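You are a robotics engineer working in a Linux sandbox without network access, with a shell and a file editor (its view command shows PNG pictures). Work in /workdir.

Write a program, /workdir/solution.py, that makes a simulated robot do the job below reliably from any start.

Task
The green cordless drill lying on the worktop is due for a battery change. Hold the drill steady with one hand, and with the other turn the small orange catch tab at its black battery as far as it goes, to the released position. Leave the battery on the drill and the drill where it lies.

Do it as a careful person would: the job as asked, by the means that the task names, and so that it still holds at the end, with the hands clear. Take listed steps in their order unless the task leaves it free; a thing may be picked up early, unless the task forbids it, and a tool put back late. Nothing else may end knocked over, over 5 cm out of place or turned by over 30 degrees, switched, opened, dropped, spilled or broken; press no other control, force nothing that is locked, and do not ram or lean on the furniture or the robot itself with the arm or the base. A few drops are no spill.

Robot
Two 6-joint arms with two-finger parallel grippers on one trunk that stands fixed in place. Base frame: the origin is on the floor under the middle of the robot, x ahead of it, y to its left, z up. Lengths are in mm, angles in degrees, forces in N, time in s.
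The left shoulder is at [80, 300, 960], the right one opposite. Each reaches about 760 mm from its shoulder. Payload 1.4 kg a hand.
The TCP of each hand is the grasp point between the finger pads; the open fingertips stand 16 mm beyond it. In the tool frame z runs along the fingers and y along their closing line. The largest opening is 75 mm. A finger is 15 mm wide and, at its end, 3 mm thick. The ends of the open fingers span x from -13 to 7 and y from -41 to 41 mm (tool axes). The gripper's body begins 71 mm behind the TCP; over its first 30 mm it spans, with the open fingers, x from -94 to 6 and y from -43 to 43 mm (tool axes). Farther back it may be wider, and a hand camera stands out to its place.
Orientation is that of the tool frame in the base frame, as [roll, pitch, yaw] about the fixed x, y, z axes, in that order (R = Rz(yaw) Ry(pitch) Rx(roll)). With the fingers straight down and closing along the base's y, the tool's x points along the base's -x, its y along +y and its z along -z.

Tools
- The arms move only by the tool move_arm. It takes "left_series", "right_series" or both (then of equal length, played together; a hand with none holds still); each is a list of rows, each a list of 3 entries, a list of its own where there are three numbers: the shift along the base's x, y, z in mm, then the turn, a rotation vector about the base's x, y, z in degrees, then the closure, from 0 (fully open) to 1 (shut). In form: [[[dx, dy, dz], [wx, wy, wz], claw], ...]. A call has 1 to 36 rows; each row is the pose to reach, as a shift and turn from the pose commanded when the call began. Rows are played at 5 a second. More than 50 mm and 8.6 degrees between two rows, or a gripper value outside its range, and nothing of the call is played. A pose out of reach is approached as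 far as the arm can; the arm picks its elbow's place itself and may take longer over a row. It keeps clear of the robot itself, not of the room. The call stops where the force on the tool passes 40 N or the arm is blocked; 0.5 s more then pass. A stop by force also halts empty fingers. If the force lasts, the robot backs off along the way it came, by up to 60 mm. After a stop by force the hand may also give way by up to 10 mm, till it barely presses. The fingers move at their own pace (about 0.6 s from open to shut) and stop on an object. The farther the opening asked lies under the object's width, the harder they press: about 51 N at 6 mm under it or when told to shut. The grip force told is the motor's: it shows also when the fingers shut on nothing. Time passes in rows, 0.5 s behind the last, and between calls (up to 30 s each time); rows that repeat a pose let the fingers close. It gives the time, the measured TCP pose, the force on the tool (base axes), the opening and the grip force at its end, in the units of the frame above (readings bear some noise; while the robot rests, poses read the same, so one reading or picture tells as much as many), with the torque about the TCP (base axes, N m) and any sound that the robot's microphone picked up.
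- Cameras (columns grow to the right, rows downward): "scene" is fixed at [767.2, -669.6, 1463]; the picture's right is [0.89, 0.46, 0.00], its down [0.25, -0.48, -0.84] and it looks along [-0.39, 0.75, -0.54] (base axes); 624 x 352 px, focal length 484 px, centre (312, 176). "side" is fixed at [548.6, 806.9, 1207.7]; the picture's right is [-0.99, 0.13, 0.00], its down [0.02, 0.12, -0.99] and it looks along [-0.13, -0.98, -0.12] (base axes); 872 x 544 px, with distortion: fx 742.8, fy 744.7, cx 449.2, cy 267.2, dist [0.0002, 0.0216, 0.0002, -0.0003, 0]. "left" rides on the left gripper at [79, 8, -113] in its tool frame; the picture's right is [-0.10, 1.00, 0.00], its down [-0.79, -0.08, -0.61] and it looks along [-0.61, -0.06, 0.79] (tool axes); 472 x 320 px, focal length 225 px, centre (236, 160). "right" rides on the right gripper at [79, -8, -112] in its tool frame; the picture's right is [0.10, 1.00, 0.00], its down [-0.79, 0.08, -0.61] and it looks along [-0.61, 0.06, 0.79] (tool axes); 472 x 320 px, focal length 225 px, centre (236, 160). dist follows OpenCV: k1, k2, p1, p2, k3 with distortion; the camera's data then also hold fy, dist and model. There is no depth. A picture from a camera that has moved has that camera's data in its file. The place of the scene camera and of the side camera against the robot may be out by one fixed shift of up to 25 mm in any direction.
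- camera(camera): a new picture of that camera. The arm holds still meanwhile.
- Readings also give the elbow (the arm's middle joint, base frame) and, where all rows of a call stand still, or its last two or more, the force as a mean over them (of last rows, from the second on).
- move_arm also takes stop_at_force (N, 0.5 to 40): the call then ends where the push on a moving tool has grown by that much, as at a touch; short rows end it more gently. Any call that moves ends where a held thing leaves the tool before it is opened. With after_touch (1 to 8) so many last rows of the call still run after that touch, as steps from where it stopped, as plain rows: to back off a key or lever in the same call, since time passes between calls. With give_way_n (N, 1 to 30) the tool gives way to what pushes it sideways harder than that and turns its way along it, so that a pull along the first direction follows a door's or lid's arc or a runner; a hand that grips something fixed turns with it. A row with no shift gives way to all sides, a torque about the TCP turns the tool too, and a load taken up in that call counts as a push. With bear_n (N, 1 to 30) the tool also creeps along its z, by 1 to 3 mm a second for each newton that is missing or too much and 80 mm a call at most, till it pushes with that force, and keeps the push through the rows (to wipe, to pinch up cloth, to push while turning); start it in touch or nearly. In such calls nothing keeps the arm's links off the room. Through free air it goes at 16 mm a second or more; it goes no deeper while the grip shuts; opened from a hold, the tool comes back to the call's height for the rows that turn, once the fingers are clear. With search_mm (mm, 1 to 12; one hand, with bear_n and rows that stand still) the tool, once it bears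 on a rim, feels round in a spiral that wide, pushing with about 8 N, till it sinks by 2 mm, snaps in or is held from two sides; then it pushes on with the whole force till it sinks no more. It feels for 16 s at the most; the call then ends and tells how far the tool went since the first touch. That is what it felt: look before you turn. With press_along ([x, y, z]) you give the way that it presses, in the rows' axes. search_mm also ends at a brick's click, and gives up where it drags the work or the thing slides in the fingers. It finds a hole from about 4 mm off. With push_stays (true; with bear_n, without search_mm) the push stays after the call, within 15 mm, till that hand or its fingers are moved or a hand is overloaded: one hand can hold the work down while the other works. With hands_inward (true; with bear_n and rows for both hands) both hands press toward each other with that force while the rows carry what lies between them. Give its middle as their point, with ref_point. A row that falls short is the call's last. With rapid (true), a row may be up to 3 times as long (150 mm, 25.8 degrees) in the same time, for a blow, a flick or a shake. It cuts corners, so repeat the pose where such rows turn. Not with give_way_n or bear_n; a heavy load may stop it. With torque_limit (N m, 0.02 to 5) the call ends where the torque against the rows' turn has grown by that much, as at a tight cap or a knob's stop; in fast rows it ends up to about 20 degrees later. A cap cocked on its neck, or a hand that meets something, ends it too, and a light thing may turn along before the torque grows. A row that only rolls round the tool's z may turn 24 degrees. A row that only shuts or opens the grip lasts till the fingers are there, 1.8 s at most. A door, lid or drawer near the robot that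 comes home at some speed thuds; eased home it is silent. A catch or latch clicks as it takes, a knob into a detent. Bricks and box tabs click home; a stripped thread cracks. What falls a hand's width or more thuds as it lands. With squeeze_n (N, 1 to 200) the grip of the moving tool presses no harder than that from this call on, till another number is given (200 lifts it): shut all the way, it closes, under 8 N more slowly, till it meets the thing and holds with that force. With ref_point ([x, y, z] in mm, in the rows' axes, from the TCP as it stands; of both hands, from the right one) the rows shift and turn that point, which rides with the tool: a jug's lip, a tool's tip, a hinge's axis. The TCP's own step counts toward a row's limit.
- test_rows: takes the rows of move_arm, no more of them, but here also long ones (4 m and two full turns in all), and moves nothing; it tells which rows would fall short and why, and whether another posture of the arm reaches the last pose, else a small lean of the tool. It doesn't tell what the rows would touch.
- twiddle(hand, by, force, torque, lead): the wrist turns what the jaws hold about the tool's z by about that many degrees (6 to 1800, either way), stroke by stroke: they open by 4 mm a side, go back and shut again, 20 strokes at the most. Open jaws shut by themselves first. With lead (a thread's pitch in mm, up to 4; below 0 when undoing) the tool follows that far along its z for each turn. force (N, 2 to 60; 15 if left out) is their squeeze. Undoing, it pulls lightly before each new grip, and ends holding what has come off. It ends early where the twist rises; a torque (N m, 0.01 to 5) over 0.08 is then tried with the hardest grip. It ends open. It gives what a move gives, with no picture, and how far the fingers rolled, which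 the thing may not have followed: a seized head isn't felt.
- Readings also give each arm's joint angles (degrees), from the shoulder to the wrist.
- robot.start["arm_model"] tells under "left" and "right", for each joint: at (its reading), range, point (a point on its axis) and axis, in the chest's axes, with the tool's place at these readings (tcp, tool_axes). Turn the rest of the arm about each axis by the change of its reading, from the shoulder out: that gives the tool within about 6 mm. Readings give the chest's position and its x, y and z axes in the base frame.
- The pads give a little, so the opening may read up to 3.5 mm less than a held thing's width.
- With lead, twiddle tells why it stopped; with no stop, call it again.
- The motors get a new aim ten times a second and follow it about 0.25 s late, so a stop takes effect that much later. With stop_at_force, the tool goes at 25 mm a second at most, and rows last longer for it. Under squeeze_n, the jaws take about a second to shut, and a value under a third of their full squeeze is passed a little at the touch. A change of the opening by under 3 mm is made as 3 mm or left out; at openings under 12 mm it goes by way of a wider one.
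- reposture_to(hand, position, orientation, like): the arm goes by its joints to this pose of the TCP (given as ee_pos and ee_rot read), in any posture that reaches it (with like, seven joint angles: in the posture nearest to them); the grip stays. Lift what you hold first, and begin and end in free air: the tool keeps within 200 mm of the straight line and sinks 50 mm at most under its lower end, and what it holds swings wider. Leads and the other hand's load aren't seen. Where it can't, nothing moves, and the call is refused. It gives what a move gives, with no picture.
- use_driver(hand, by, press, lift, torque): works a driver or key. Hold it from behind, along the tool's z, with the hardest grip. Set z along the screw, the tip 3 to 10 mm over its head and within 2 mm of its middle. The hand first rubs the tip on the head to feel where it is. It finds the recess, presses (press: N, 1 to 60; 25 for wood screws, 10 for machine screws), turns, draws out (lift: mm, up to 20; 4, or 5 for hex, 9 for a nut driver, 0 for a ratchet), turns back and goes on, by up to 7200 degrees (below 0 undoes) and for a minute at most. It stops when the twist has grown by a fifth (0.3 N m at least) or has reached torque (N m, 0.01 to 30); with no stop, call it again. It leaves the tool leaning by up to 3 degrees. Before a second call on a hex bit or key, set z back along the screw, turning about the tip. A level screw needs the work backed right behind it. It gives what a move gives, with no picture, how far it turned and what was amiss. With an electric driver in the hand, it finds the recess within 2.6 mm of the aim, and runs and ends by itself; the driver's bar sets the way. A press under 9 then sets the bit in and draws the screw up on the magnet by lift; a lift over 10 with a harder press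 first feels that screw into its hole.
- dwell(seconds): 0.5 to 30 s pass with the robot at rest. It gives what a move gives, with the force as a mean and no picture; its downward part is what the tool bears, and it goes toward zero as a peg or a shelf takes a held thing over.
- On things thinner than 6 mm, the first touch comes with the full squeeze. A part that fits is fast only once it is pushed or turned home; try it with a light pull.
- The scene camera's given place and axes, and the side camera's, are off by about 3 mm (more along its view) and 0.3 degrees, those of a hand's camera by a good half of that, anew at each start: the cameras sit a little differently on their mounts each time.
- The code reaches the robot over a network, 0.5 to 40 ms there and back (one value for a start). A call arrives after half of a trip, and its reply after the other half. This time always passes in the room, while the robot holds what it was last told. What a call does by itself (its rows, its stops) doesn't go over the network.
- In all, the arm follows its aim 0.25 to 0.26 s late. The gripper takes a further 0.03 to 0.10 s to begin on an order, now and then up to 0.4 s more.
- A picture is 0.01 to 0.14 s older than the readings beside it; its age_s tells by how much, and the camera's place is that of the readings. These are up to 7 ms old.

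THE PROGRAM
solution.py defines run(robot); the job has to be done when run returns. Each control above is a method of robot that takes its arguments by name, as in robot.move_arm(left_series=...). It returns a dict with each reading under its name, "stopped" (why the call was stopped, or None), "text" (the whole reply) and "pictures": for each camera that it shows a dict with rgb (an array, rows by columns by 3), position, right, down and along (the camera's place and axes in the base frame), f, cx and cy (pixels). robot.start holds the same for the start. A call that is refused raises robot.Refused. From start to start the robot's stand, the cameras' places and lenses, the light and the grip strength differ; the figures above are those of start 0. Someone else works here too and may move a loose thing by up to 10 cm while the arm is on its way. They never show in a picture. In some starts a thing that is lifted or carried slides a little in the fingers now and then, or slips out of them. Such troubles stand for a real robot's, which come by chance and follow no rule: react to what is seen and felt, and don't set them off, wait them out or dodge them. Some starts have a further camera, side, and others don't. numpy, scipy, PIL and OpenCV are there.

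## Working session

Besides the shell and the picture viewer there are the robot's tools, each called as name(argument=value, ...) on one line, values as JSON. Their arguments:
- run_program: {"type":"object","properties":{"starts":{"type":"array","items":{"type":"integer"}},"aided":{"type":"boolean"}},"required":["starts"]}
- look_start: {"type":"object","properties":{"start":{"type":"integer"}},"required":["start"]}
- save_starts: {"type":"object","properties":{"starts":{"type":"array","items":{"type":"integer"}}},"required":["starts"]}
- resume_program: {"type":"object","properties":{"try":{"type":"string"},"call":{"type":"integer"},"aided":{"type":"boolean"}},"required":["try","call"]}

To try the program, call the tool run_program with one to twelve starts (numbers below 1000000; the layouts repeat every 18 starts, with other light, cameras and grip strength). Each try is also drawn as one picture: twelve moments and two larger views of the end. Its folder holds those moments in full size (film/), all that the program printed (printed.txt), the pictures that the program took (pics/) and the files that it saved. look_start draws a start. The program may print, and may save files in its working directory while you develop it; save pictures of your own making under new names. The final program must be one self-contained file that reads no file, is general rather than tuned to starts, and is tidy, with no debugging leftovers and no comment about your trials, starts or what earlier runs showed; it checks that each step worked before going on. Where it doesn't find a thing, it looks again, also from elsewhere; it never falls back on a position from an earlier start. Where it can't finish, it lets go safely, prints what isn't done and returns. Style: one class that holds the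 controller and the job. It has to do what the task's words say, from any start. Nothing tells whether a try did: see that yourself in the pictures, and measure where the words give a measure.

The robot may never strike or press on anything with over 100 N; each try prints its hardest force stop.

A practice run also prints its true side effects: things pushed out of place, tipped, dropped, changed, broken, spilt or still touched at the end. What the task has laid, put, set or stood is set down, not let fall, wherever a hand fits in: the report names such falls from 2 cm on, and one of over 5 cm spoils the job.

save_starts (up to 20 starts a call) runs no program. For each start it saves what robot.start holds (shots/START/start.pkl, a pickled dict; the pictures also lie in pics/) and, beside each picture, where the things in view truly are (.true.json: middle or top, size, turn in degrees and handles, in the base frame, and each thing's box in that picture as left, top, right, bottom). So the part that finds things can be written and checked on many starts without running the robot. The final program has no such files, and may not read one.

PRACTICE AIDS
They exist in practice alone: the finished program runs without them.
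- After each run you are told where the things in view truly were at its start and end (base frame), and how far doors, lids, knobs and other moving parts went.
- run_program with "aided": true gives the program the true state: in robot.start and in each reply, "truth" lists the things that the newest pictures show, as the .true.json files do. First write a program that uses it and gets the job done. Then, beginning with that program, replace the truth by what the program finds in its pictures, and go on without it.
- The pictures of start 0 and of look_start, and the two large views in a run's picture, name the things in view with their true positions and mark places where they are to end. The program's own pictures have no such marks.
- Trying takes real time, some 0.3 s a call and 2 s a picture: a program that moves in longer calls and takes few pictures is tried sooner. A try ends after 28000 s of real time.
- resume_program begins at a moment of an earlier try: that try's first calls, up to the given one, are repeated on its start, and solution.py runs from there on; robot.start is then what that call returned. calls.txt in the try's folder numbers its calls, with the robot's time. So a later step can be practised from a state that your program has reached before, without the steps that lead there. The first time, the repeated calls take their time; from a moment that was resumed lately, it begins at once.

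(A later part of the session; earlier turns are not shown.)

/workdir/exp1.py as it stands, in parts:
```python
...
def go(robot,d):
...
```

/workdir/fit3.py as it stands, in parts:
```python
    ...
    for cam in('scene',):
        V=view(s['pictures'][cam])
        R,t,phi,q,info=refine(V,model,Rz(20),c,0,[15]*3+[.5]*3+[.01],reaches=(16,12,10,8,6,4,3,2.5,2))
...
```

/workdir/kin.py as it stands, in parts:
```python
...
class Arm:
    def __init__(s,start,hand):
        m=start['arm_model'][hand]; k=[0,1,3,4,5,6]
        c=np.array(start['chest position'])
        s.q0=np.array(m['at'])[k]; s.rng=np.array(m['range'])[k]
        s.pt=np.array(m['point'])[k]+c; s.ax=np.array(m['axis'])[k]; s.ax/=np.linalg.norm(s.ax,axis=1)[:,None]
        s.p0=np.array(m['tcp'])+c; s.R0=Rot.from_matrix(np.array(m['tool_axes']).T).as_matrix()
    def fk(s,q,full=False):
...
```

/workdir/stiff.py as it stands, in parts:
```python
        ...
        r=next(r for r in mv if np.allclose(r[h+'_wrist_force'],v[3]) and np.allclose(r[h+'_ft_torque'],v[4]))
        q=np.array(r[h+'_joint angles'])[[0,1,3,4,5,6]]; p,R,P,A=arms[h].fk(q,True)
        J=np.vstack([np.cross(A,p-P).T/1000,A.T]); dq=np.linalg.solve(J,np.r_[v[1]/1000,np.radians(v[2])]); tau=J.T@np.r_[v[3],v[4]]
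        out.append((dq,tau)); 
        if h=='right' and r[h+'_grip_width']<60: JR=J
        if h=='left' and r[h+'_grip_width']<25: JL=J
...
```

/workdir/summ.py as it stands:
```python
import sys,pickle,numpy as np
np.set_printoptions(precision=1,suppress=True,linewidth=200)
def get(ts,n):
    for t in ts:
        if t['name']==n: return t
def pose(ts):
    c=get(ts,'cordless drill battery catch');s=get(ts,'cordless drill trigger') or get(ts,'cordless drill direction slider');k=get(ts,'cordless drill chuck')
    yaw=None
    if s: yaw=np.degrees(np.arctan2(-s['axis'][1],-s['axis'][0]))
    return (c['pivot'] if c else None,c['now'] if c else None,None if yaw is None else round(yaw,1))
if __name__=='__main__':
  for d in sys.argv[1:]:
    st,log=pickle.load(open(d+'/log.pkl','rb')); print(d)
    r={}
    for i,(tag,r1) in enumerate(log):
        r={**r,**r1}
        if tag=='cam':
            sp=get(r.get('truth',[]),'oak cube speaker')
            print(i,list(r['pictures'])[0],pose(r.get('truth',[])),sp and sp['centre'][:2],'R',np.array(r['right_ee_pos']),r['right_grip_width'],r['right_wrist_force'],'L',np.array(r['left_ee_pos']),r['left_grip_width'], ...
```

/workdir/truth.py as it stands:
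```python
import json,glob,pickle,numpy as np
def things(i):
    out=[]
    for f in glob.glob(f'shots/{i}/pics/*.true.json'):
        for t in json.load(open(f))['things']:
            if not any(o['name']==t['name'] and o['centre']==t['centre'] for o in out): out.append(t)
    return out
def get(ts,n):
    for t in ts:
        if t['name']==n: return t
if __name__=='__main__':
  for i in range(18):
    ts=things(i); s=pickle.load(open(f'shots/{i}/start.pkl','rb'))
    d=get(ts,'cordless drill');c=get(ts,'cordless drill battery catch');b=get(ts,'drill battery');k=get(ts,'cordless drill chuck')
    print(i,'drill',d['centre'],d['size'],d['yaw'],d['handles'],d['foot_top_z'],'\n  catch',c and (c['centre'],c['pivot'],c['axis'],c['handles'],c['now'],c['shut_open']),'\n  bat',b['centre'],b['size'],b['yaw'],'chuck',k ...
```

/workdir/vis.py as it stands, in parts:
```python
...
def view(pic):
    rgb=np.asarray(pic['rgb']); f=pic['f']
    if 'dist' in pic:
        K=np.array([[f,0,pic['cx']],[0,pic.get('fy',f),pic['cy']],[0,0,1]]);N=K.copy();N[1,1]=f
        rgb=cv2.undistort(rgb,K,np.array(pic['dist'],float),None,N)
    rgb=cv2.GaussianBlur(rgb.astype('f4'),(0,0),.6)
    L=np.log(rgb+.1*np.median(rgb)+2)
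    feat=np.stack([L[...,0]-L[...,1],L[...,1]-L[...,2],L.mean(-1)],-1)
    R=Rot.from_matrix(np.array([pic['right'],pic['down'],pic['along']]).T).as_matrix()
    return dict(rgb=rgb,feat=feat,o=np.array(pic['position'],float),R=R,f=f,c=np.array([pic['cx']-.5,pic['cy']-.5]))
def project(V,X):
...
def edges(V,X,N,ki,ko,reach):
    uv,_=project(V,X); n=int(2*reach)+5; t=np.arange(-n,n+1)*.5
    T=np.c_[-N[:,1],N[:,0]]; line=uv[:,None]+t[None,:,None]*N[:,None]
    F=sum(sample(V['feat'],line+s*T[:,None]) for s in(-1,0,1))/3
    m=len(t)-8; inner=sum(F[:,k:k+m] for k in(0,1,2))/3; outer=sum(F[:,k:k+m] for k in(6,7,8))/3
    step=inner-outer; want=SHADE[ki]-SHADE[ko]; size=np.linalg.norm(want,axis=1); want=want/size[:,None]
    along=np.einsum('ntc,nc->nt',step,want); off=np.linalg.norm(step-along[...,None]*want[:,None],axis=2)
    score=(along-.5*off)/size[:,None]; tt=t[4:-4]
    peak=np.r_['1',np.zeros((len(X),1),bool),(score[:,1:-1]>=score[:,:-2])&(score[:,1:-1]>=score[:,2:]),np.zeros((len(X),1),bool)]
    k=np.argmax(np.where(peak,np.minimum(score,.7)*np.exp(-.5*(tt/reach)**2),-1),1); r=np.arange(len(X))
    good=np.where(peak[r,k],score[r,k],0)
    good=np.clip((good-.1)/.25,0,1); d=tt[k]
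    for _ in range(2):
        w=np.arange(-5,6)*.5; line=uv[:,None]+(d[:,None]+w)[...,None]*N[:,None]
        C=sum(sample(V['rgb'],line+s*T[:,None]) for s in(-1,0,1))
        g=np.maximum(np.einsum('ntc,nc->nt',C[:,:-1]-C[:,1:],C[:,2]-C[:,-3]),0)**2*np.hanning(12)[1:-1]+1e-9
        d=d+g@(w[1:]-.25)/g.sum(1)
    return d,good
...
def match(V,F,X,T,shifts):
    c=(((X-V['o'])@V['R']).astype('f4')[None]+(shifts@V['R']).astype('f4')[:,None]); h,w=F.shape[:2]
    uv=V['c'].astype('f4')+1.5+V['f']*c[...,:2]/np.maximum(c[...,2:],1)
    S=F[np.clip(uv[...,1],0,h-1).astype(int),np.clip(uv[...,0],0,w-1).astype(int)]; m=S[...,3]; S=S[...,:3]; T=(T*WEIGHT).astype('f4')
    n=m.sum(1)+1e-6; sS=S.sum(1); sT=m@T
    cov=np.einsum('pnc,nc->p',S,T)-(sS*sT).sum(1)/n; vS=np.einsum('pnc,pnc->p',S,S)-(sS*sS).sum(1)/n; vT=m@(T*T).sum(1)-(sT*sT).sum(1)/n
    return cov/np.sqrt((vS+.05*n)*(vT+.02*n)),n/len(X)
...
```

```bash
cd /workdir && cat > final.py <<'E'
"""Turn the battery catch of a cordless drill to its released position.

The right hand grips the drill's handle and holds it down on the worktop. The left hand pinches the
catch's tab and carries it round its pivot to the stop. The drill is found by fitting a model of its
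shape to the pictures, and each hand is guided by its own camera, so that the arm's errors drop out.

Drill frame: origin on the catch's pivot, half way through the drill; x toward the chuck, y toward
the battery's base, z up. Lengths are in mm, angles in degrees. A pose is a pair (rotation, place).
"""
import itertools

import cv2
import numpy as np
from scipy.spatial import ConvexHull
from scipy.spatial.transform import Rotation

HANDS = ("left", "right")
JOINTS = [0, 1, 3, 4, 5, 6]                  # the six that move, of the seven that are read
FINGERS_DOWN = np.diag([-1.0, 1.0, -1.0])
FULL_OPENING = 75.0

# The drill, in its own frame.
MIDDLE = np.array([-30.0, -55.0, 0.0])
HANDLE = np.array([-57.0, -45.0, 0.0])       # where it is held, well away from the trigger
TAB = np.array([9.0, 53.3, 1.0])             # where the shut catch is pinched
HALF_THICKNESS = 28.0
CATCH_TRAVEL = 60.0                          # clockwise from above
RELEASED = 54.0                              # a catch at its stop is seen at this angle or more

# The work.
HOLD_DOWN_N = 18.0
PINCH_N = 15.0
PINCH_OPENING = 36.0
HANDLE_WIDTHS = (36.0, 64.0)
TAB_WIDTHS = (14.0, 25.0)
STAND_OFF = {"right": 110.0, "left": 80.0}

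# Surfaces, and how they differ from the worktop in log(red/green), log(green/blue), log(brightness).
WOOD, GREEN, BLACK, ORANGE, ROBOT = range(5)
SHADES = np.array([[0, 0, 0], [-1.1, -.2, -.9], [-.2, -.35, -1.4], [.5, .65, 0], [-.2, -.35, -1.1]])
SHADE_WEIGHTS = np.array([1.6, .6, .7], "f4")


def turn(x=0.0, y=0.0, z=0.0):
    """Rotation matrix of a rotation vector."""
    return Rotation.from_rotvec(np.radians([x, y, z])).as_matrix()


def turn_between(start, end):
    """Rotation vector that takes one orientation to another."""
    return np.degrees(Rotation.from_matrix(end @ start.T).as_rotvec())


def levelled(rotation):
    """The part of a rotation that is about the vertical."""
    return turn(z=np.degrees(np.arctan2(rotation[1, 0] - rotation[0, 1], rotation[0, 0] + rotation[1, 1])))


class CatchRelease:
    def __init__(self, robot):
        self.robot = robot
        self.now = dict(robot.start)
        self.fixed_cameras = [name for name in ("scene", "side") if name in robot.start["pictures"]]
        self.aim = {hand: self.pose(hand) for hand in HANDS}
        self.opening = {hand: FULL_OPENING for hand in HANDS}
        self.model = self.drill_model()
        self.drill = None                    # pose in the base frame, good to a few centimetres
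        self.seen = {}                       # pose as each hand's camera and readings have it
        self.angle = 0.0                     # of the catch
        self.style = {}                      # how each hand is turned for its grip
        self.at_drill = set()                # hands that have come closer than their stand-off

    # ------------------------------------------------------------------ the job

    def run(self):
        try:
            trouble = self.work()
        except self.robot.Refused as refusal:
            trouble = f"the robot refused a move ({refusal})"
        try:
            self.let_go("left")
            self.let_go("right")
            self.park()
        except self.robot.Refused as refusal:
            print(f"Not done: the hands may not be clear, a move was refused ({refusal}).")
        if trouble:
            print(f"Not done: the catch is not known to be released, because {trouble}.")
        else:
            print("Done: the catch is at its released stop, and the hands are clear.")

    def work(self):
        """Returns None once the catch is released, else what stood in the way."""
        trouble = None
        for _ in range(5):
            if trouble:
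                print(f"Starting again, because {trouble}.")
            self.park()
            trouble = self.find_drill() or self.hold_drill() or self.release_catch()
            self.let_go("left")
            self.let_go("right")
            trouble = trouble or self.check_catch()
            if not trouble:
                break
        return trouble

    def find_drill(self):
        """Looks with the fixed cameras, and failing that with the hands' from above the worktop."""
        for camera in self.fixed_cameras:
            if self.survey(camera):
                return None
        for hand in HANDS:
            side = 1 if hand == "left" else -1
            for y in (150, 0, 300):
                above = turn(z=-side * 15) @ turn(y=-55) @ FINGERS_DOWN, self.chest() + [480, side * y, 230]
                if self.travel(hand, above, self.joints(hand)) and self.survey(hand):
                    self.park()
                    return None
            self.park()
        return "the drill was not found"

    def hold_drill(self):
        trouble = self.approach("right", self.drill, (50, 0))
        if trouble:
            return trouble
        self.set_opening("right", 0, squeeze_n=200)
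        if not HANDLE_WIDTHS[0] < self.now["right_grip_width"] < HANDLE_WIDTHS[1]:
            return "the right hand did not close on the handle"
        self.move("right", [self.aim["right"]] * 12, bear_n=HOLD_DOWN_N, press_along=[0, 0, -1], push_stays=True)
        self.aim["right"] = self.pose("right")
        if not self.look("right") or np.linalg.norm(self.miss("right", 0)) > 14:
            return "the drill does not sit in the right hand as it should"
        return None

    def release_catch(self):
        rotation, place = self.seen["right"]
        trouble = None
        for _ in range(3):
            trouble = self.approach("left", (levelled(rotation), place), (50, 24, 0))
            if trouble:
                return trouble
            self.set_opening("left", 0, squeeze_n=PINCH_N)
            trouble = self.turn_catch()
            self.let_go("left")
            if not trouble:
                break
            print(f"Taking the tab again, because {trouble}.")
        return trouble

    def turn_catch(self):
        """Draws the pinched tab along its arc. The arm is soft, so the pull is set by how far the
        aim leads the hand; the lead grows while the catch resists, till it moves or is at its stop."""
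        start = self.seen["left"][1]
        lead, trouble = 9.0, "the catch did not come to its stop"
        for _ in range(30):
            if not TAB_WIDTHS[0] < self.now["left_grip_width"] < TAB_WIDTHS[1]:
                return "the tab is not between the fingers"
            if not HANDLE_WIDTHS[0] < self.now["right_grip_width"] < HANDLE_WIDTHS[1]:
                trouble = "the right hand lost the handle"
                break
            before = self.angle
            self.pull(lead)
            if not self.look("left"):
                trouble = "the left camera lost the drill"
                break
            if np.linalg.norm((self.seen["left"][1] - start)[:2]) > 20:
                trouble = "the drill came along with the tab"
                break
            if self.angle - before > 2:
                lead = max(9.0, lead - 3)
            elif self.angle > RELEASED and lead >= 12:
                trouble = None
                break
            elif lead >= 27:
                break
            else:
                lead += 3
        self.pull(2)
        return trouble

    def pull(self, lead):
        rotation, _ = self.seen["left"]
        angle = min(self.angle + 5, CATCH_TRAVEL)
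        tangent = levelled(rotation) @ turn(z=-angle) @ np.cross(TAB, [0, 0, 1]) / np.linalg.norm(TAB)
        place = self.pose("left")[1] + lead * tangent
        place[2] = self.aim["left"][1][2]
        self.move_to("left", (rotation @ self.pinch_pose(self.style["left"], 0, angle)[0], place), step=4)

    def check_catch(self):
        """Looks from above, once both hands have let go."""
        if not (self.look("right") or self.look("left")):
            return "the drill was not seen after letting go"
        return None if self.angle > RELEASED else f"the catch stands at {self.angle:.0f} degrees"

    def let_go(self, hand):
        """Opens the hand and draws it back the way it came."""
        if hand not in self.at_drill:
            return
        self.set_opening(hand, PINCH_OPENING + 2 if hand == "left" else FULL_OPENING)
        rotation, place = self.pose(hand)
        first = rotation, place - 30 * rotation[:, 2] + [0, 0, 6]
        self.move_to(hand, first, step=8)
        self.move_to(hand, self.goal(hand, STAND_OFF[hand]))
        self.at_drill.discard(hand)

    def park(self):
        """Brings the hands up and back, out of the cameras' way."""
        for hand in HANDS:
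            side = 1 if hand == "left" else -1
            rest = turn(y=-25) @ FINGERS_DOWN, self.chest() + [290, side * 300, 150]
            place = self.pose(hand)[1]
            if place[2] < rest[1][2] - 30:
                lean = rest[0] if hand not in self.seen else self.aim[hand][0]
                self.move_to(hand, (lean, np.array([place[0] - 20, place[1], rest[1][2] - 10])), step=35)
            if np.linalg.norm(self.pose(hand)[1] - rest[1]) > 40:
                self.travel(hand, rest, [0, 0, 110, 45, 90, 0])

    # ------------------------------------------------------------------ bringing a hand to the drill

    @staticmethod
    def hold_pose(style, back):
        """The right hand astride the handle, drawn back along its fingers, in the drill's frame."""
        lean, side = style

        def facing(degrees):
            return turn(z=5) @ turn(y=-degrees) @ turn(x=side) @ FINGERS_DOWN @ turn(z=-90)
        return facing(lean + back / 10), HANDLE - (7 + back) * facing(lean)[:, 2]

    @staticmethod
    def pinch_pose(heading, back, angle):
        """The left hand with a finger above and below the tab, drawn back and up, in the drill's frame."""
        rotation = turn(z=heading - angle / 5) @ turn(y=-65) @ FINGERS_DOWN @ turn(z=-90)
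        aside = max(0, back - 25) * np.array([-.4, 0, .8])
        return rotation, turn(z=-angle) @ TAB - (5 + back) * rotation[:, 2] + aside

    def goal(self, hand, back, style=None, angle=None):
        style = self.style[hand] if style is None else style
        angle = self.angle if angle is None else angle
        local = self.hold_pose(style, back) if hand == "right" else self.pinch_pose(style, back, angle)
        rotation, place = self.seen[hand]
        return rotation @ local[0], place + rotation @ local[1]

    def miss(self, hand, back):
        return self.goal(hand, back)[1] - self.pose(hand)[1]

    @staticmethod
    def working_joints(hand):
        return [20, 30, 70, 60, 90, -90] if hand == "right" else [30, 30, 90, 0, 90, 90]

    def choose_style(self, hand):
        """Takes the first way of turning the hand that the arm reaches throughout with room to spare."""
        if hand == "right":
            styles = list(itertools.product(range(15, 45, 5), (5, -5)))
            stages = [(back, 0) for back in (STAND_OFF[hand], 50, 0)]
        else:
            styles = [-65, -60, -70, -55, -75, -50]
            stages = list(itertools.product((STAND_OFF[hand], 0), (0, CATCH_TRAVEL)))
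        room = [min(8, *(self.reach(hand, self.goal(hand, back, style, angle), self.working_joints(hand))[1]
                         for back, angle in stages)) for style in styles]
        self.style[hand] = styles[int(np.argmax(room))]
        return max(room) > 1

    def approach(self, hand, guess, stages):
        """Goes to the stand-off and then in by stages, looking at the drill anew after each move."""
        stand_off = STAND_OFF[hand]
        self.opening[hand] = PINCH_OPENING if hand == "left" else FULL_OPENING
        self.seen[hand] = guess
        for _ in range(4):
            if not self.choose_style(hand) or not self.travel(hand, self.goal(hand, stand_off),
                                                              self.working_joints(hand)):
                return f"the {hand} hand cannot reach the drill"
            if not self.look(hand, afresh=True):
                return f"the {hand} camera did not see the drill"
            if np.linalg.norm(self.miss(hand, stand_off)) < 30 and self.choose_style(hand):
                break
        else:
            return "the drill does not stay in its place"
        self.at_drill.add(hand)
        for back in stages + (0, 0, 0):
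            self.settle(hand, back)
            if not self.look(hand):
                return f"the {hand} camera lost the drill"
            miss = np.linalg.norm(self.miss(hand, back))
            if miss > 14:
                return f"the {hand} hand and the drill are not where they should be"
            if back == 0 and miss < 3:
                return None
        return None if miss < 5 else f"the {hand} hand did not get to its place"

    def settle(self, hand, back):
        """Moves the aim till the readings are at the goal: friction leaves the hand short of its aim."""
        rotation, place = self.goal(hand, back)
        for _ in range(4):
            miss = self.miss(hand, back)
            if np.linalg.norm(miss) < (1.5 if back < 30 else 4):
                return
            lead = np.clip(self.aim[hand][1] - self.pose(hand)[1], -10, 10)
            lead[(lead * miss < 0) & (np.abs(miss) > 1)] = 0
            if not self.move_to(hand, (rotation, place + lead), step=10, stop_at_force=25):
                return

    # ------------------------------------------------------------------ moving

    def chest(self):
        return np.array(self.now["chest position"], float)

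    def pose(self, hand):
        rotation = Rotation.from_euler("xyz", self.now[hand + "_ee_rot"], degrees=True).as_matrix()
        return rotation, np.array(self.now[hand + "_ee_pos"], float)

    def joints(self, hand):
        return np.array(self.now[hand + "_joint angles"], float)[JOINTS]

    def move(self, hand, path, **options):
        """Plays a list of poses. Returns whether it ran to its end."""
        closure = 1 - self.opening[hand] / FULL_OPENING
        for first in range(0, len(path), 36):
            part = path[first:first + 36]
            rotation, place = self.aim[hand]
            rows = [[(p - place).tolist(), turn_between(rotation, r).tolist(), closure] for r, p in part]
            self.now.update(self.robot.move_arm(**{hand + "_series": rows}, **options))
            self.aim[hand] = part[-1]
            if self.now["stopped"]:
                self.aim[hand] = self.pose(hand)
                return False
        return True

    def move_to(self, hand, pose, step=20, **options):
        rotation, place = self.aim[hand]
        shift, twist = pose[1] - place, turn_between(rotation, pose[0])
        count = int(max(np.linalg.norm(shift) / step, np.linalg.norm(twist) / 5)) + 1
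        path = [(turn(*(twist * k)) @ rotation, place + shift * k) for k in np.arange(1, count + 1) / count]
        return self.move(hand, path, **options)

    def set_opening(self, hand, opening, **options):
        self.opening[hand] = opening
        self.move(hand, [self.aim[hand]] * 6, **options)

    def travel(self, hand, pose, like):
        """Goes through free air, evenly in the joints, to the posture near 'like' that reaches the pose."""
        end, room = self.reach(hand, pose, like)
        if room < 0:
            return False
        start, _ = self.reach(hand, self.aim[hand], self.joints(hand))
        count = int(np.abs(end - start).max() / 5) + 1
        while True:
            path = [self.forward(hand, start + (end - start) * k)[0] for k in np.arange(1, count + 1) / count]
            if all(np.linalg.norm(a[1] - b[1]) < 35 and np.linalg.norm(turn_between(a[0], b[0])) < 8
                   for a, b in zip([self.aim[hand]] + path, path)):
                return self.move(hand, path)
            if count > 100:
                return False
            count += 2

    def forward(self, hand, joints):
        """The tool's pose at these joint angles, and its Jacobian (turns weighed at 200 mm a radian)."""
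        arm = self.robot.start["arm_model"][hand]
        rotation, shift, points, axes = np.eye(3), np.zeros(3), [], []
        for k, angle in zip(JOINTS, joints):
            point, axis = np.array(arm["point"][k], float), np.array(arm["axis"][k], float)
            points.append(rotation @ point + shift)
            axes.append(rotation @ axis)
            step = turn(*(axis / np.linalg.norm(axis) * (angle - arm["at"][k])))
            shift, rotation = shift + rotation @ (point - step @ point), rotation @ step
        place = rotation @ arm["tcp"] + shift
        tool = Rotation.from_matrix(rotation @ np.transpose(arm["tool_axes"])).as_matrix()
        jacobian = np.vstack([np.cross(axes, place - points).T, 200 * np.transpose(axes)])
        return (tool, place + self.chest()), jacobian

    def reach(self, hand, pose, like):
        """Joint angles for a pose, and their least distance from a limit (below 0: out of reach)."""
        low, high = np.array(self.robot.start["arm_model"][hand]["range"], float)[JOINTS].T
        joints = np.array(like, float)
        for _ in range(40):
            (rotation, place), jacobian = self.forward(hand, joints)
            error = np.r_[pose[1] - place, 200 * np.radians(turn_between(rotation, pose[0]))]
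            if np.linalg.norm(error) < .2:
                return joints, min((joints - low).min(), (high - joints).min())
            step = np.degrees(np.linalg.solve(jacobian.T @ jacobian + 25 * np.eye(6), jacobian.T @ error))
            joints = np.clip(joints + step / max(1, np.abs(step).max() / 20), low, high)
        return joints, -1

    # ------------------------------------------------------------------ looking

    def survey(self, camera):
        """Searches one picture for the drill, anywhere in the hands' reach."""
        view = self.take(camera)
        spread = [80, 80, 80] + ([3, 3] if camera in HANDS else [.4, .4]) + [10]
        start = np.eye(3), self.chest() + [580, 0, -20] - MIDDLE
        fits = []
        for rough in self.search(view, start, (260, 420), 14, range(0, 360, 15), (-80, 0, 80), keep=4):
            close = self.search(view, rough, (60, 60), 5, (-8, -4, 0, 4, 8), range(-60, 61, 20), keep=1)[0]
            fits.append(self.fit(view, close, self.angle, spread + [.01], (6, 6, 4, 4, 3, 2.5, 2, 2)))
            if fits[-1][2] > .65:
                break
        (rotation, place), _, quality = max(fits, key=lambda fit: fit[2])
        if quality > .5:
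            self.drill = levelled(rotation), place
        return quality > .5

    def look(self, hand, afresh=False):
        """Brings the drill's pose and the catch's angle up to date from a hand's camera."""
        view = self.take(hand)
        expected, reaches = self.seen[hand], (10, 8, 6, 4, 3, 2.5, 2)
        loose, tight = [15] * 3 + [3] * 3 + [.01], [4] * 3 + [1] * 3 + [.01]
        fits = [] if afresh else [self.fit(view, expected, self.angle, tight, reaches)]
        if not fits or fits[0][2] < .6:
            for start in self.search(view, expected, (48, 48), 4, (-8, -4, 0, 4, 8), range(-30, 31, 10), keep=3):
                fits.append(self.fit(view, start, self.angle, loose, reaches))
        pose, _, quality = max(fits, key=lambda fit: fit[2])
        if quality < .5:
            return False
        angle = self.catch_angle(view, pose)
        if angle is None:
            self.seen[hand] = pose
        else:
            self.seen[hand], self.angle, _ = self.fit(view, pose, angle, tight[:6] + [3], (3, 2.5, 2))
        return True

    def take(self, camera):
        picture = self.robot.camera(camera=camera)["pictures"][camera]
        rgb, focal = np.asarray(picture["rgb"]), picture["f"]
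        if picture.get("dist") is not None:
            ideal = np.array([[focal, 0, picture["cx"]], [0, focal, picture["cy"]], [0, 0, 1]], float)
            lens = ideal.copy()
            lens[1, 1] = picture.get("fy", focal)
            rgb = cv2.undistort(rgb, lens, np.array(picture["dist"], float), None, ideal)
        rgb = cv2.GaussianBlur(rgb.astype("f4"), (0, 0), .6)
        log = np.log(rgb + .1 * np.median(rgb) + 2)
        axes = np.transpose([picture["right"], picture["down"], picture["along"]])
        hands = [part for hand in HANDS
                 for part in self.placed(self.hand_model(self.now[hand + "_grip_width"]), self.pose(hand))]
        return dict(rgb=rgb, shades=np.dstack([log[..., 0] - log[..., 1], log[..., 1] - log[..., 2], log.mean(2)]),
                    eye=np.array(picture["position"], float), axes=Rotation.from_matrix(axes).as_matrix(),
                    focal=focal, centre=np.array([picture["cx"], picture["cy"]]) - .5, hands=hands)

    def catch_angle(self, view, pose):
        """The angle at which most of the catch's outline meets edges; None if it is hidden."""
        angles, scores = np.arange(0, CATCH_TRAVEL + 4, 3), []
        for angle in angles:
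            outline = self.outline(view, self.drill_parts(pose, angle), only_catch=True)
            if not len(outline["points"]):
                scores.append(0)
                continue
            offsets, weights = self.edges(view, outline, 2)
            scores.append(np.sum(weights * np.exp(-(offsets / 1.5) ** 2) - .3))
        return angles[np.argmax(scores)] if max(scores) > 8 else None

    def fit(self, view, pose, angle, spread, reaches):
        """Draws the model's outline onto the picture's edges. 'spread' tells how far the place (3),
        the turn (3) and the catch may be out. Returns pose, angle and the share of outline that fits."""
        (rotation, place), first_angle = pose, angle
        prior = np.diag(1 / np.array(spread, float) ** 2)
        for reach in reaches:
            outline = self.outline(view, self.drill_parts((rotation, place), angle))
            points, normals = outline["points"], outline["normals"]
            if len(points) < 50:
                return pose, first_angle, 0
            offsets, weights = self.edges(view, outline, reach)
            local = (points - view["eye"]) @ view["axes"]
            depth = local[:, 2:]
            by_shift = view["focal"] / depth * np.c_[normals, -(normals * local[:, :2] / depth).sum(1)]
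            by_shift = by_shift @ view["axes"].T
            by_turn = np.radians(np.cross(points - place, by_shift))
            jacobian = np.c_[by_shift, by_turn, -(by_turn @ rotation[:, 2]) * outline["on_catch"]]
            drift = np.r_[place - pose[1], turn_between(pose[0], rotation), angle - first_angle]
            step = np.zeros(7)
            for k in range(6):
                scale = max(1.5, reach * .8 * .75 ** k)
                trust = weights / (1 + ((offsets - jacobian @ step) / scale) ** 2) ** 2 / 2.25
                step = np.linalg.solve(jacobian.T @ (jacobian * trust[:, None]) + prior,
                                       jacobian.T @ (trust * offsets) - prior @ drift)
            place, rotation, angle = place + step[:3], turn(*step[3:6]) @ rotation, angle + step[6]
        fitting = (weights > .3) & (np.abs(offsets - jacobian @ step) < 1.2)
        return (rotation, place), angle, fitting[~outline["on_catch"]].mean()

    def outline(self, view, parts, only_catch=False):
        """Points on the visible borders between unlike surfaces, with their normals in the picture."""
        points, normals, owners = [np.zeros((0, 3))], [np.zeros((0, 2))], [np.zeros(0, int)]
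        for index, part in enumerate(parts):
            corners = self.in_front(view, part["corners"])
            if len(corners) < 4 or (only_catch and not part["on_catch"]):
                continue
            pixels, depth = self.project(view, corners)
            a = cv2.convexHull(pixels.astype("f4"), returnPoints=False)[:, 0]
            b = np.roll(a, -1)
            sides = pixels[b] - pixels[a]
            lengths = np.linalg.norm(sides, axis=1) + 1e-9
            ends = np.r_[0, np.cumsum(lengths)]
            marks = np.arange(.5, ends[-1], 1.5 if part["on_catch"] else 3)
            k = np.searchsorted(ends, marks) - 1
            share = (marks - ends[k]) / lengths[k]
            share = share * depth[a[k]] / (share * depth[a[k]] + (1 - share) * depth[b[k]])
            points.append(corners[a[k]] + (corners[b[k]] - corners[a[k]]) * share[:, None])
            normals.append(np.c_[sides[k, 1], -sides[k, 0]] / lengths[k, None])
            owners.append(np.full(len(k), index))
        points, normals, owners = map(np.concatenate, (points, normals, owners))
        pixels, depth = self.project(view, points)
        keep = ((pixels > 4) & (pixels < np.array(view["rgb"].shape[1::-1]) - 5)).all(1)
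        points, normals, owners, pixels, depth = (a[keep] for a in (points, normals, owners, pixels, depth))

        def beside(things, offset):
            rays = np.c_[(pixels + offset * normals - view["centre"]) / view["focal"], np.ones(len(pixels))]
            return self.cast(things, view["eye"], rays @ view["axes"].T)
        things = parts + view["hands"]
        surfaces = np.array([thing["surface"] for thing in things] + [WOOD])
        behind, distance = beside(things, .5)
        inner, outer = surfaces[owners], surfaces[behind]
        keep = (beside(things, -.3)[0] == owners) & (inner != outer) & (distance > depth - 3)
        keep &= (surfaces[beside(things, 2)[0]] == outer) & (surfaces[beside(things, -1.5)[0]] == inner)
        keep &= (outer != ROBOT) | (inner == ORANGE)
        keep &= (beside(view["hands"], -4)[1] > depth) & (beside(view["hands"], 4)[1] > depth)
        on_catch = np.array([part["on_catch"] for part in parts])[owners]
        return dict(points=points[keep], normals=normals[keep], on_catch=on_catch[keep],
                    contrast=(SHADES[inner] - SHADES[outer])[keep])

    def edges(self, view, outline, reach):
        """For each outline point, how far along its normal the expected change of colour lies, and
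        how clear it is."""
        pixels, _ = self.project(view, outline["points"])
        normals = outline["normals"]

        def profile(image, offsets):
            line = pixels[:, None] + offsets[..., None] * normals[:, None]
            across = (normals[:, ::-1] * [-1, 1])[:, None]
            return sum(cv2.remap(image, (line + k * across).astype("f4"), None, cv2.INTER_LINEAR,
                                 borderMode=cv2.BORDER_REPLICATE) for k in (-1, 0, 1)) / 3
        count = int(2 * reach) + 5
        marks = np.arange(-count, count + 1) / 2
        shades = profile(view["shades"], marks)
        shades = (shades[:, :-2] + shades[:, 1:-1] + shades[:, 2:]) / 3
        change, marks = shades[:, :-6] - shades[:, 6:], marks[4:-4]
        size = np.linalg.norm(outline["contrast"], axis=1)[:, None]
        expected = (outline["contrast"] / size)[:, None]
        along = (change * expected).sum(2)
        score = (along - .5 * np.linalg.norm(change - along[..., None] * expected, axis=2)) / size
        peaks = np.pad((score[:, 1:-1] >= score[:, :-2]) & (score[:, 1:-1] >= score[:, 2:]), ((0, 0), (1, 1)))
        best = np.argmax(np.where(peaks, np.minimum(score, .7) * np.exp(-.5 * (marks / reach) ** 2), -1), 1)
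        offsets, clear = marks[best], (score * peaks)[np.arange(len(best)), best]
        window = np.arange(-5, 6) / 2
        for _ in range(2):
            rgb = profile(view["rgb"], offsets[:, None] + window)
            slope = np.einsum("ntc,nc->nt", rgb[:, :-1] - rgb[:, 1:], rgb[:, 2] - rgb[:, -3])
            slope = np.maximum(slope, 0) ** 2 * np.hanning(12)[1:-1] + 1e-9
            offsets = offsets + slope @ (window[1:] - .25) / slope.sum(1)
        return offsets, np.clip((clear - .1) / .25, 0, 1)

    def search(self, view, pose, span, step, yaws, lifts, keep):
        """The poses on a grid round 'pose' at which the model's colours best match the picture's."""
        height, width = view["rgb"].shape[:2]
        grid = np.stack(np.meshgrid(np.arange(0, width, 4), np.arange(0, height, 4)), -1)
        rays = np.c_[(grid.reshape(-1, 2) + 1.5 - view["centre"]) / view["focal"], np.ones(grid.size // 2)]
        hidden = self.cast(view["hands"], view["eye"], rays @ view["axes"].T)[0] >= 0
        hidden = cv2.dilate(hidden.reshape(grid.shape[:2]).astype("u1"), np.ones((3, 3)))
        free = 1 - hidden.repeat(4, 0).repeat(4, 1)[:height, :width, None]
        image = np.pad(np.dstack([view["shades"] * SHADE_WEIGHTS * free, free]), ((1, 1), (1, 1), (0, 0)))
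        steps = [np.arange(-(s // step), s // step + 1) * step for s in span]
        middle, found = pose[1] + pose[0] @ MIDDLE, []
        for yaw in yaws:
            rotation = turn(z=yaw) @ pose[0]
            place = middle - rotation @ MIDDLE
            points, shades = self.swatch(view, (rotation, place))
            shifts = np.array(list(itertools.product(*steps, lifts)), float)
            for count, kept in ((48, 400), (200, 40), (len(points), 1)):
                scores = np.concatenate([self.match(view, image, points[:count], shades[:count], shifts[k:k + 4000])
                                         for k in range(0, len(shifts), 4000)])
                shifts = shifts[np.argsort(-scores)[:kept]]
            found.append((scores.max(), (rotation, place + shifts[0])))
        return [pose for _, pose in sorted(found, key=lambda entry: -entry[0])[:keep]]

    def swatch(self, view, pose):
        """Points in random order on the drill and on the worktop next to it, with their shades."""
        parts, eye = self.drill_parts(pose, self.angle), view["eye"]
        corners = np.vstack([part["corners"] for part in parts]) - eye
        ahead = corners.mean(0) / np.linalg.norm(corners.mean(0))
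        right = np.cross(ahead, [0, 0, 1])
        right /= np.linalg.norm(right)
        axes = np.array([right, np.cross(ahead, right), ahead])
        local = corners @ axes.T
        flat = local[:, :2] / np.maximum(local[:, 2:], 30)
        step = np.sqrt(np.ptp(flat, axis=0).prod()) / 44
        grid = np.stack(np.meshgrid(*[np.arange(a.min() - 4 * step, a.max() + 4 * step, step) for a in flat.T]), -1)
        rays = np.c_[grid.reshape(-1, 2), np.ones(grid.size // 2)] @ axes
        hit, distance = self.cast(parts, eye, rays)
        to_worktop = np.minimum((pose[1][2] - HALF_THICKNESS - eye[2]) / np.minimum(rays[:, 2], -1e-3), 2000)
        distance = np.where(hit >= 0, distance, to_worktop)
        near = cv2.dilate((hit >= 0).reshape(grid.shape[:2]).astype("u1"), np.ones((7, 7)))
        chosen = np.random.default_rng(0).permutation(np.flatnonzero(near))
        surfaces = np.array([part["surface"] for part in parts] + [WOOD])[hit[chosen]]
        return eye + rays[chosen] * distance[chosen, None], SHADES[surfaces] * SHADE_WEIGHTS

    def match(self, view, image, points, shades, shifts):
        """Correlation of the shifted swatch with the picture, marked down where little of it shows."""
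        pixels = self.project(view, points + shifts[:, None])[0] + 1.5
        column, row = np.clip(pixels, 0, np.array(image.shape[1::-1]) - 1).astype(int).transpose(2, 0, 1)
        samples = image[row, column]
        seen, free = samples[..., :3], samples[..., 3]
        count, seen_sum, shade_sum = free.sum(1) + 1e-6, seen.sum(1), free @ shades
        both = np.einsum("pnc,nc->p", seen, shades) - (seen_sum * shade_sum).sum(1) / count
        seen_spread = np.einsum("pnc,pnc->p", seen, seen) - (seen_sum ** 2).sum(1) / count + .05 * count
        shade_spread = free @ (shades ** 2).sum(1) - (shade_sum ** 2).sum(1) / count + .02 * count
        return both / np.sqrt(seen_spread * shade_spread) * np.sqrt(np.minimum(1, 2 * count / len(points)))

    @staticmethod
    def project(view, points):
        local = (points - view["eye"]) @ view["axes"]
        return view["centre"] + view["focal"] * local[..., :2] / np.maximum(local[..., 2:], 1), local[..., 2]

    @staticmethod
    def in_front(view, corners, nearest=12):
        """The corners of a convex part, cut off just in front of the camera."""
        depth = (corners - view["eye"]) @ view["axes"][:, 2] - nearest
        front = depth > 0
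        share = depth[front, None] / (depth[front, None] - depth[~front])
        cuts = corners[front, None] + share[..., None] * (corners[~front] - corners[front, None])
        return np.vstack([corners[front], cuts.reshape(-1, 3)])

    @staticmethod
    def cast(parts, eye, rays):
        """For each ray, the first part that it hits (-1 for none) and how far along the ray."""
        hit, nearest = np.full(len(rays), -1), np.full(len(rays), np.inf)
        lengths = np.linalg.norm(rays, axis=1)
        for index, part in enumerate(parts):
            middle = part["corners"].mean(0)
            radius = np.linalg.norm(part["corners"] - middle, axis=1).max()
            middle = middle - eye
            close = np.flatnonzero(middle @ middle - (rays @ middle / lengths) ** 2 < radius ** 2)
            slope = rays[close] @ part["normals"].T
            slope[np.abs(slope) < 1e-9] = 1e-9
            along = (part["offsets"] - part["normals"] @ eye) / slope
            enter, leave = np.where(slope < 0, along, 0).max(1), np.where(slope > 0, along, np.inf).min(1)
            first = (enter < leave) & (enter < nearest[close])
            hit[close[first]], nearest[close[first]] = index, enter[first]
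        return hit, nearest

    # ------------------------------------------------------------------ shapes, as sets of convex parts

    @staticmethod
    def solid(surface, corners, on_catch=False):
        hull = ConvexHull(np.array(corners, float))
        planes = np.unique(np.round(hull.equations, 5), axis=0)
        return dict(surface=surface, on_catch=on_catch, corners=hull.points[hull.vertices],
                    normals=planes[:, :3], offsets=-planes[:, 3])

    @staticmethod
    def placed(parts, pose):
        rotation, place = pose
        return [{**part, "corners": part["corners"] @ rotation.T + place, "normals": part["normals"] @ rotation.T,
                 "offsets": part["offsets"] + part["normals"] @ rotation.T @ place} for part in parts]

    def drill_parts(self, pose, angle):
        body, catch = self.model
        return self.placed(body, pose) + self.placed(catch, (pose[0] @ turn(z=-angle), pose[1]))

    def drill_model(self):
        """The parts of the drill's body, and those of its catch."""
        ball = np.array([turn(z=a) @ turn(y=b)[:, 0] for a in range(0, 360, 30) for b in range(-90, 91, 30)])

        def slab(outline, half, rounding=0.0, height=0.0):
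            corners = np.array([(x, y, height + z) for x, y in outline for z in (-half, half)])
            return (corners[:, None] + rounding * ball).reshape(-1, 3)

        def box(x0, x1, y0, y1):
            return list(itertools.product((x0, x1), (y0, y1)))

        def barrel(*profile):
            return [(x, -132 + r * np.cos(a), r * np.sin(a)) for x, r in profile for a in np.arange(24) * np.pi / 12]
        foot = [(-83.7, 6.4), (-11.6, 6.4), (-11.6, 2.7), (-37.9, -10.3), (-81.6, -10.3)]
        body = {
            "battery": (BLACK, slab(box(-80.1, -11.4, 15.5, 43.3), 20.3, 7.7)),
            "label": (GREEN, slab(box(-75, -17.3, 30.6, 39), .5, height=28.2)),
            "foot": (GREEN, slab(foot, 25.6, 2.5)),
            "handle": (GREEN, slab([(-67.9, -15), (-42.7, -15), (-36, -110), (-57.9, -110)], 11.4, 6)),
            "rubber back": (BLACK, slab([(-77.7, -17), (-74.3, -17), (-65.6, -103)], 12, 6)),
            "rear cap": (BLACK, barrel((-108.2, 17.7), (-101.7, 26.5), (-91.5, 29.4))),
            "housing": (GREEN, barrel((-91.5, 29.4), (-15, 28.8), (10, 27.5), (25.1, 22.2))),
            "clutch ring": (BLACK, barrel((25.1, 24.8), (47.3, 24.6))),
            "chuck": (BLACK, barrel((47.3, 17.4), (85.5, 17.4))),
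            "trigger": (ORANGE, slab(box(-24, -17.1, -96.2, -76.9), 4.8, 3)),
            "hinge": (BLACK, slab(box(-8, 2.9, -3.5, 3.5), 1.5, height=12.2))}
        catch = {
            "lever": slab(box(-1.7, 1.7, 0, 52), 8.7),
            "hook and tab": slab([(-12.2, 52.8), (-12.2, 56.1), (13.1, 56.1), (13.1, 51.1)], 8.5)}
        return ([self.solid(*part) for part in body.values()],
                [self.solid(ORANGE, corners, True) for corners in catch.values()])

    def hand_model(self, opening):
        """Fingers, gripper and wrist in the tool's frame, for telling what they hide."""
        sections = [(15, -4, 3), (-10, -27, 6.5), (-35, -52, 17), (-50, -75, 24), (-55, -92, 24), (-71, -92, 24)]
        shapes = [[(x, side * (opening / 2 + y), z) for z, edge, thickness in sections[a:b]
                   for x in (edge, 6.5) for y in (0, thickness)]
                  for side in (-1, 1) for a, b in ((0, 2), (1, 4), (3, 6))]
        shapes.append(list(itertools.product((-94, 7), (-45, 45), (-90, -60))))
        shapes.append([(-44 + 32 * np.cos(a), 32 * np.sin(a), z)
                       for a in np.arange(8) * np.pi / 4 for z in (-90, -200)])
        return [self.solid(ROBOT, corners) for corners in shapes]


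def run(robot):
    CatchRelease(robot).run()
E
cat > t_vis.py <<'E'
import pickle,sys,time,numpy as np
from final import *
np.set_printoptions(precision=1,suppress=True,linewidth=200)
D=pickle.load(open('data.pkl','rb')); st=pickle.load(open('shots/0/start.pkl','rb'))
class Fake:
    start=st
    def camera(s,camera): return {'pictures':{camera:s.pic}}
F=Fake(); C=CatchRelease(F)
def load(o):
    F.pic=o['pic']
    for k,(w,R,p) in o['hs'].items():
        C.now[k+'_grip_width']=w; C.now[k+'_ee_pos']=p; C.now[k+'_ee_rot']=Rotation.from_matrix(R).as_euler('xyz',degrees=True)
    return C.take(o['hand'])
if __name__=='__main__':
    run=None;t0=time.time()
    for o in D:
        if o['run']!=run: run=o['run']; print('\n',run[-6:],end=' ')
        V=load(o); pose,_,q=C.fit(V,(o['R'],o['t']),o['phi'],[15]*3+[3]*3+[.01],(10,8,6,4,3,2.5,2)); o['R'],o['t']=pose
        a=C.catch_angle(V,pose)
        if a is not None: a=C.fit(V,pose,a,[4]*3+[1]*3+[3],(3,2.5,2))[1]
        print('%d|%.0f:%s'%(q*100,o['phi'],'-' if a is None else '%.0f'%a),end=' ')
    print(time.time()-t0); pickle.dump(D,open('data.pkl','wb'))
E
python3 t_vis.py
```

```text
 start0 89|0:- 80|0:0 87|0:- 85|0:- 86|0:- 91|0:0 89|0:-0 92|0:0 92|0:0 93|1:1 89|12:12 90|38:38 88|57:56 85|60:60 89|60:60 76|60:60 73|60:60 87|60:60 
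 start1 80|0:- 79|0:1 72|0:- 76|0:- 75|0:- 82|0:0 86|0:-0 91|0:0 90|0:0 87|3:3 91|19:19 88|39:39 74|60:59 65|60:59 71|60:59 69|60:61 56|60:60 76|60:60 
 start2 85|0:- 84|0:1 63|0:- 72|0:- 69|0:- 85|0:0 87|0:-0 89|0:-0 89|0:0 86|2:3 93|14:15 91|39:40 85|58:57 81|60:59 86|60:59 75|60:60 72|60:61 75|60:60 
 start3 85|0:- 85|0:0 70|0:- 68|0:- 71|0:- 90|0:-0 90|-0:-0 92|0:0 93|0:0 94|3:3 95|24:24 92|44:44 73|60:59 76|60:60 75|60:60 70|60:61 34|60:60 78|60:60 
 start4 81|0:- 73|0:0 82|0:- 77|0:- 72|0:- 87|0:0 89|0:-0 92|0:0 92|0:0 85|2:2 74|6:6 85|30:30 90|51:51 87|60:59 86|60:59 77|60:60 78|60:61 80|60:60 
 start5 85|0:- 79|0:0 86|0:- 81|0:- 86|0:- 88|0:0 94|0:0 97|0:0 97|0:0 94|3:3 97|12:12 94|38:39 77|60:58 77|60:59 78|60:59 72|60:60 69|60:60 83|60:60 
 start6 87|0:- 75|0:-0 86|0:- 87|0:- 85|0:- 87|0:0 90|0:0 95|0:0 94|0:0 90|3:3 92|5:6 96|28:27 88|60:60 80|60:59 84|60:59 85|60:60 80|60:60 84|60:60 
 start7 80|0:- 76|0:0 82|0:- 78|0:- 76|0:- 83|0:0 88|0:0 89|0:0 91|0:0 88|2:3 93|5:5 94|7:8 91|13:13 94|20:20 92|19:19 86|19:19 79|19:19 80|19:19 
 start8 85|0:- 80|0:0 72|0:- 81|0:- 84|0:- 87|0:0 91|0:-0 95|0:0 97|0:0 88|2:3 97|5:5 96|25:25 91|49:48 88|59:58 86|60:60 78|60:60 80|60:60 83|60:60 42.42868161201477
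```

```bash
cd /workdir && export OMP_NUM_THREADS=1 OPENBLAS_NUM_THREADS=1 && cat > t_false.py <<'E'
from t_vis import *
rng=np.random.default_rng(int(sys.argv[1])); res={}
orig=C.fit; Q=[]
def fit(*a):
    r=orig(*a); Q.append(r); return r
C.fit=fit; t0=time.time()
for o in D:
    if o['n'] not in(0,1,2,3,5,7): continue
    load(o); h=o['hand']
    for far in(0,1):
        a=rng.uniform(0,6.3); d=rng.uniform(30,100) if far else rng.uniform(0,35 if o['n']<2 else 12)
        ang=3 if o['n']<2 else .7
        C.seen[h]=turn(z=rng.normal()*(8 if far else 0))@turn(*rng.normal(size=3)*ang)@o['R'],o['t']+[d*np.cos(a),d*np.sin(a),rng.normal()*(10 if o['n']<2 else 2)]; C.angle=0; Q.clear()
        ok=C.look(h,afresh=o['n']<2); P=np.array([-57,-45,0] if h=='right' else [9,53,0])
        err=lambda p:np.linalg.norm(p[0]@P+p[1]-o['R']@P-o['t'])
        fq=max([q for p,_,q in Q if err(p)>6],default=0)
        res.setdefault((o['n'],far),[]).append('%s%d/%d'%('' if ok else 'lost',err(C.seen[h]),fq*100))
for k in res: print(k,' '.join(res[k]))
print(time.time()-t0)
E
cat > t_survey.py <<'E'
from t_vis import *
from truth import things,get
orig=C.fit; Q=[]
def fit(*a):
    r=orig(*a); Q.append(round(r[2],2)); return r
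C.fit=fit
for i in range(18):
    s=pickle.load(open(f'shots/{i}/start.pkl','rb'));c=np.array(get(things(i),'cordless drill battery catch')['pivot']); C.now=dict(s); out=''
    for cam in('scene','side'):
        F.pic=s['pictures'][cam]; Q.clear(); t0=time.time(); ok=C.survey(cam)
        out+=' | %s %s %s %.0fs'%(cam,(C.drill[1]-c,turn_between(turn(z=20),C.drill[0])[2].round(1)) if ok else None,[float(q) for q in Q],time.time()-t0)
    print(i,out.replace('array','').replace('np.float64',''))
E
(python3 t_false.py 0 > f0.txt 2>&1 &) ; python3 t_survey.py; sleep 45; cat f0.txt
```

```text
0  | scene (([-6.5, -8.7,  4.4]), (0.0)) [0.73] 2s | side (([ -8.8, -12.9,  -0.3]), (-0.2)) [0.59, 0.17, 0.12, 0.58] 2s
1  | scene (([-1.9, 15.2,  0.1]), (0.0)) [0.86] 1s | side (([  0.4, -11.1,  -5.3]), (-0.3)) [0.62, 0.49, 0.25, 0.13] 2s
2  | scene (([  1.4, -13.6,   3. ]), (0.5)) [0.85] 1s | side None [0.1, 0.13, 0.11, 0.09] 2s
3  | scene (([-14.7,  -7.1,  10.5]), (-0.1)) [0.9] 1s | side (([-17.7,   4.5,  -0.2]), (-0.1)) [0.69] 1s
4  | scene (([-4.9, 24.8,  1.6]), (0.0)) [0.87] 1s | side None [0.27, 0.18, 0.14, 0.14] 2s
5  | scene (([ 3.7, 11.2,  2.3]), (-0.1)) [0.88] 1s | side None [0.31, 0.43, 0.11, 0.13] 2s
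6  | scene (([ 7.6, 10.7,  4.2]), (0.3)) [0.88] 1s | side None [0.5, 0.09, 0.1, 0.08] 2s
7  | scene (([15.2,  8.7,  0.1]), (-0.1)) [0.9] 1s | side (([16.1,  9.7,  2.5]), (-0.2)) [0.63, 0.29, 0.63, 0.15] 2s
8  | scene (([-7.4,  4.5,  7.4]), (0.1)) [0.9] 1s | side None [0.22, 0.07, 0.17, 0.17] 2s
9  | scene (([-10.9, -12.3,  -2.3]), (0.1)) [0.9] 1s | side (([-10.1, -16.8,   4.2]), (-0.1)) [0.72] 2s
10  | scene (([  1.3, -12.4,   0.6]), (0.0)) [0.85] 1s | side None [0.25, 0.11, 0.17, 0.13] 2s
11  | scene (([10.3, -6.9,  7.1]), (-0.2)) [0.87] 1s | side None [0.31, 0.19, 0.12, 0.12] 2s
12  | scene (([10.2, 17.5, 12.9]), (-0.1)) [0.82] 1s | side (([13.1, 16.3,  1.7]), (0.1)) [0.69] 1s
13  | scene (([  1. , -12.3,   3.6]), (0.2)) [0.91] 1s | side None [0.2, 0.12, 0.12, 0.18] 2s
14  | scene (([15.2, -5.8, -2.4]), (0.1)) [0.83] 1s | side None [0.14, 0.13, 0.11, 0.38] 2s
15  | scene (([15. ,  2.6,  6.4]), (0.1)) [0.92] 1s | side None [0.32, 0.11, 0.18, 0.08] 2s
16  | scene (([ 2.6, 18.6, -9. ]), (0.1)) [0.72] 1s | side (([-0.6, 17.7, -0.7]), (-0.3)) [0.66] 2s
17  | scene (([-4.7, 16.2, -6.2]), (-0.3)) [0.87] 1s | side (([-2.3,  8. , -3.9]), (-0.3)) [0.59, 0.19, 0.17, 0.26] 2s
(0, 0) 0/0 0/0 0/0 0/0 0/0 0/0 0/0 0/0 0/0
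(0, 1) 0/15 lost91/44 lost81/25 0/0 lost94/13 0/0 0/0 0/0 0/0
(1, 0) 0/0 0/0 0/0 0/0 0/0 0/0 0/0 1/0 0/0
(1, 1) 0/0 0/0 0/0 0/0 1/0 lost93/36 0/0 0/41 0/0
(2, 0) 0/0 0/0 0/0 0/0 0/0 0/0 0/0 0/0 0/0
(2, 1) 0/6 lost89/15 lost94/11 0/0 0/4 0/45 lost69/49 0/8 0/6
(3, 0) 0/0 0/0 0/0 0/0 0/0 0/0 0/0 0/0 0/0
(3, 1) lost72/35 lost86/10 0/0 lost72/31 lost91/32 lost71/20 0/5 lost57/27 0/1
(5, 0) 0/0 0/0 0/0 0/0 0/0 0/0 0/0 0/28 0/0
(5, 1) 0/11 0/32 0/15 0/10 lost88/31 1/0 0/50 0/10 lost84/31
(7, 0) 0/0 8/61 0/0 0/0 0/0 0/0 0/0 0/0 0/0
(7, 1) 6/59 lost88/36 0/36 lost84/40 0/21 0/58 7/58 0/16 0/57
52.15679574012756
```

```bash
cd /workdir && python3 - <<'E'
s=open('final.py').read()
s=s.replace('''        if quality > .5:
            self.drill = levelled(rotation), place
        return quality > .5''','''        if quality > FAIR_FIT:
            self.drill = levelled(rotation), place
        return quality > FAIR_FIT''').replace("if fits[-1][2] > .65:","if fits[-1][2] > GOOD_FIT:").replace("fits[0][2] < .6:","fits[0][2] < GOOD_FIT:").replace("if quality < .5:","if quality < FAIR_FIT:")
s=s.replace('''SHADE_WEIGHTS = np.array([1.6, .6, .7], "f4")
''','''SHADE_WEIGHTS = np.array([1.6, .6, .7], "f4")
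FAIR_FIT, GOOD_FIT = .55, .7                 # share of the model's outline that meets the picture's edges
''')
open('final.py','w').write(s)
E
cat > wrap.py <<'E'
import sys,pickle,cv2,numpy as np,importlib
sys.path.insert(0,'/workdir')
import final; importlib.reload(final)
from final import *
from summ import pose as tpose, get
np.set_printoptions(precision=1,suppress=True,linewidth=250)
class Logged(CatchRelease):
    def __init__(s,robot):
        s.f=open('log.txt','w'); s.pics=[]; s.tr=robot.start.get('truth',[]); s.lastq=[]
        cam=robot.camera
        class P:
            start=robot.start; Refused=robot.Refused
            def move_arm(_,**k): return robot.move_arm(**k)
            def camera(_,camera):
                r=cam(camera=camera); s.tr=r.get('truth',[]); s.pic=r['pictures'][camera]; return r
        super().__init__(P())
    def L(s,*a): print(*a,file=s.f,flush=True)
    def move(s,h,path,**o):
        ok=super().move(h,path,**o); n=s.now; R,p=s.pose(h); g='left' if h=='right' else 'right'
        s.L(' ',sys._getframe(2).f_code.co_name,h[0],'t%.1f'%n['t'],p,'err',p-path[-1][1],'F',n[h+'_wrist_force'],'w',n[h+'_grip_width'],n[h+'_grip_force'],'| other',np.array(n[g+'_ee_pos']),n[g+'_wrist_force'],n['stopped'] or '')
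        return ok
    def fit(s,*a):
        r=super().fit(*a); s.lastq.append(round(float(r[2]),2)); return r
    def truth(s):
        p,a,y=tpose(s.tr); sp=get(s.tr,'oak cube speaker'); return 'TRUE %s %s yaw %s spk %s'%(p,a,y,sp and sp['centre'][:2])
    def keep(s,h,ok,pose):
        s.pics.append(dict(hand=h,pic=s.pic,ok=ok,R=pose and pose[0],t=pose and pose[1],phi=s.angle,truth=s.tr,hs={k:(s.now[k+'_grip_width'],*s.pose(k)) for k in HANDS}))
    def look(s,h,afresh=False):
        s.lastq=[]; ok=super().look(h,afresh); R,t=s.seen[h]; s.keep(h,ok,(R,t))
        s.L('LOOK',len(s.pics)-1,h,ok,t,turn_between(turn(z=20),R),'phi %.1f'%s.angle,s.lastq,s.truth()); return ok
    def survey(s,c):
        s.lastq=[]; ok=super().survey(c); s.keep(c,ok,s.drill); s.L('SURVEY',len(s.pics)-1,c,ok,s.drill and s.drill[1],s.lastq,s.truth()); return ok
    def choose_style(s,h):
        ok=super().choose_style(h); s.L('style',h,s.style[h],ok); return ok
def run(robot):
    c=Logged(robot)
    try: c.run()
    finally: pickle.dump(c.pics,open('pics.pkl','wb'))
E
cp wrap.py solution.py
```

```text
(no output)
```

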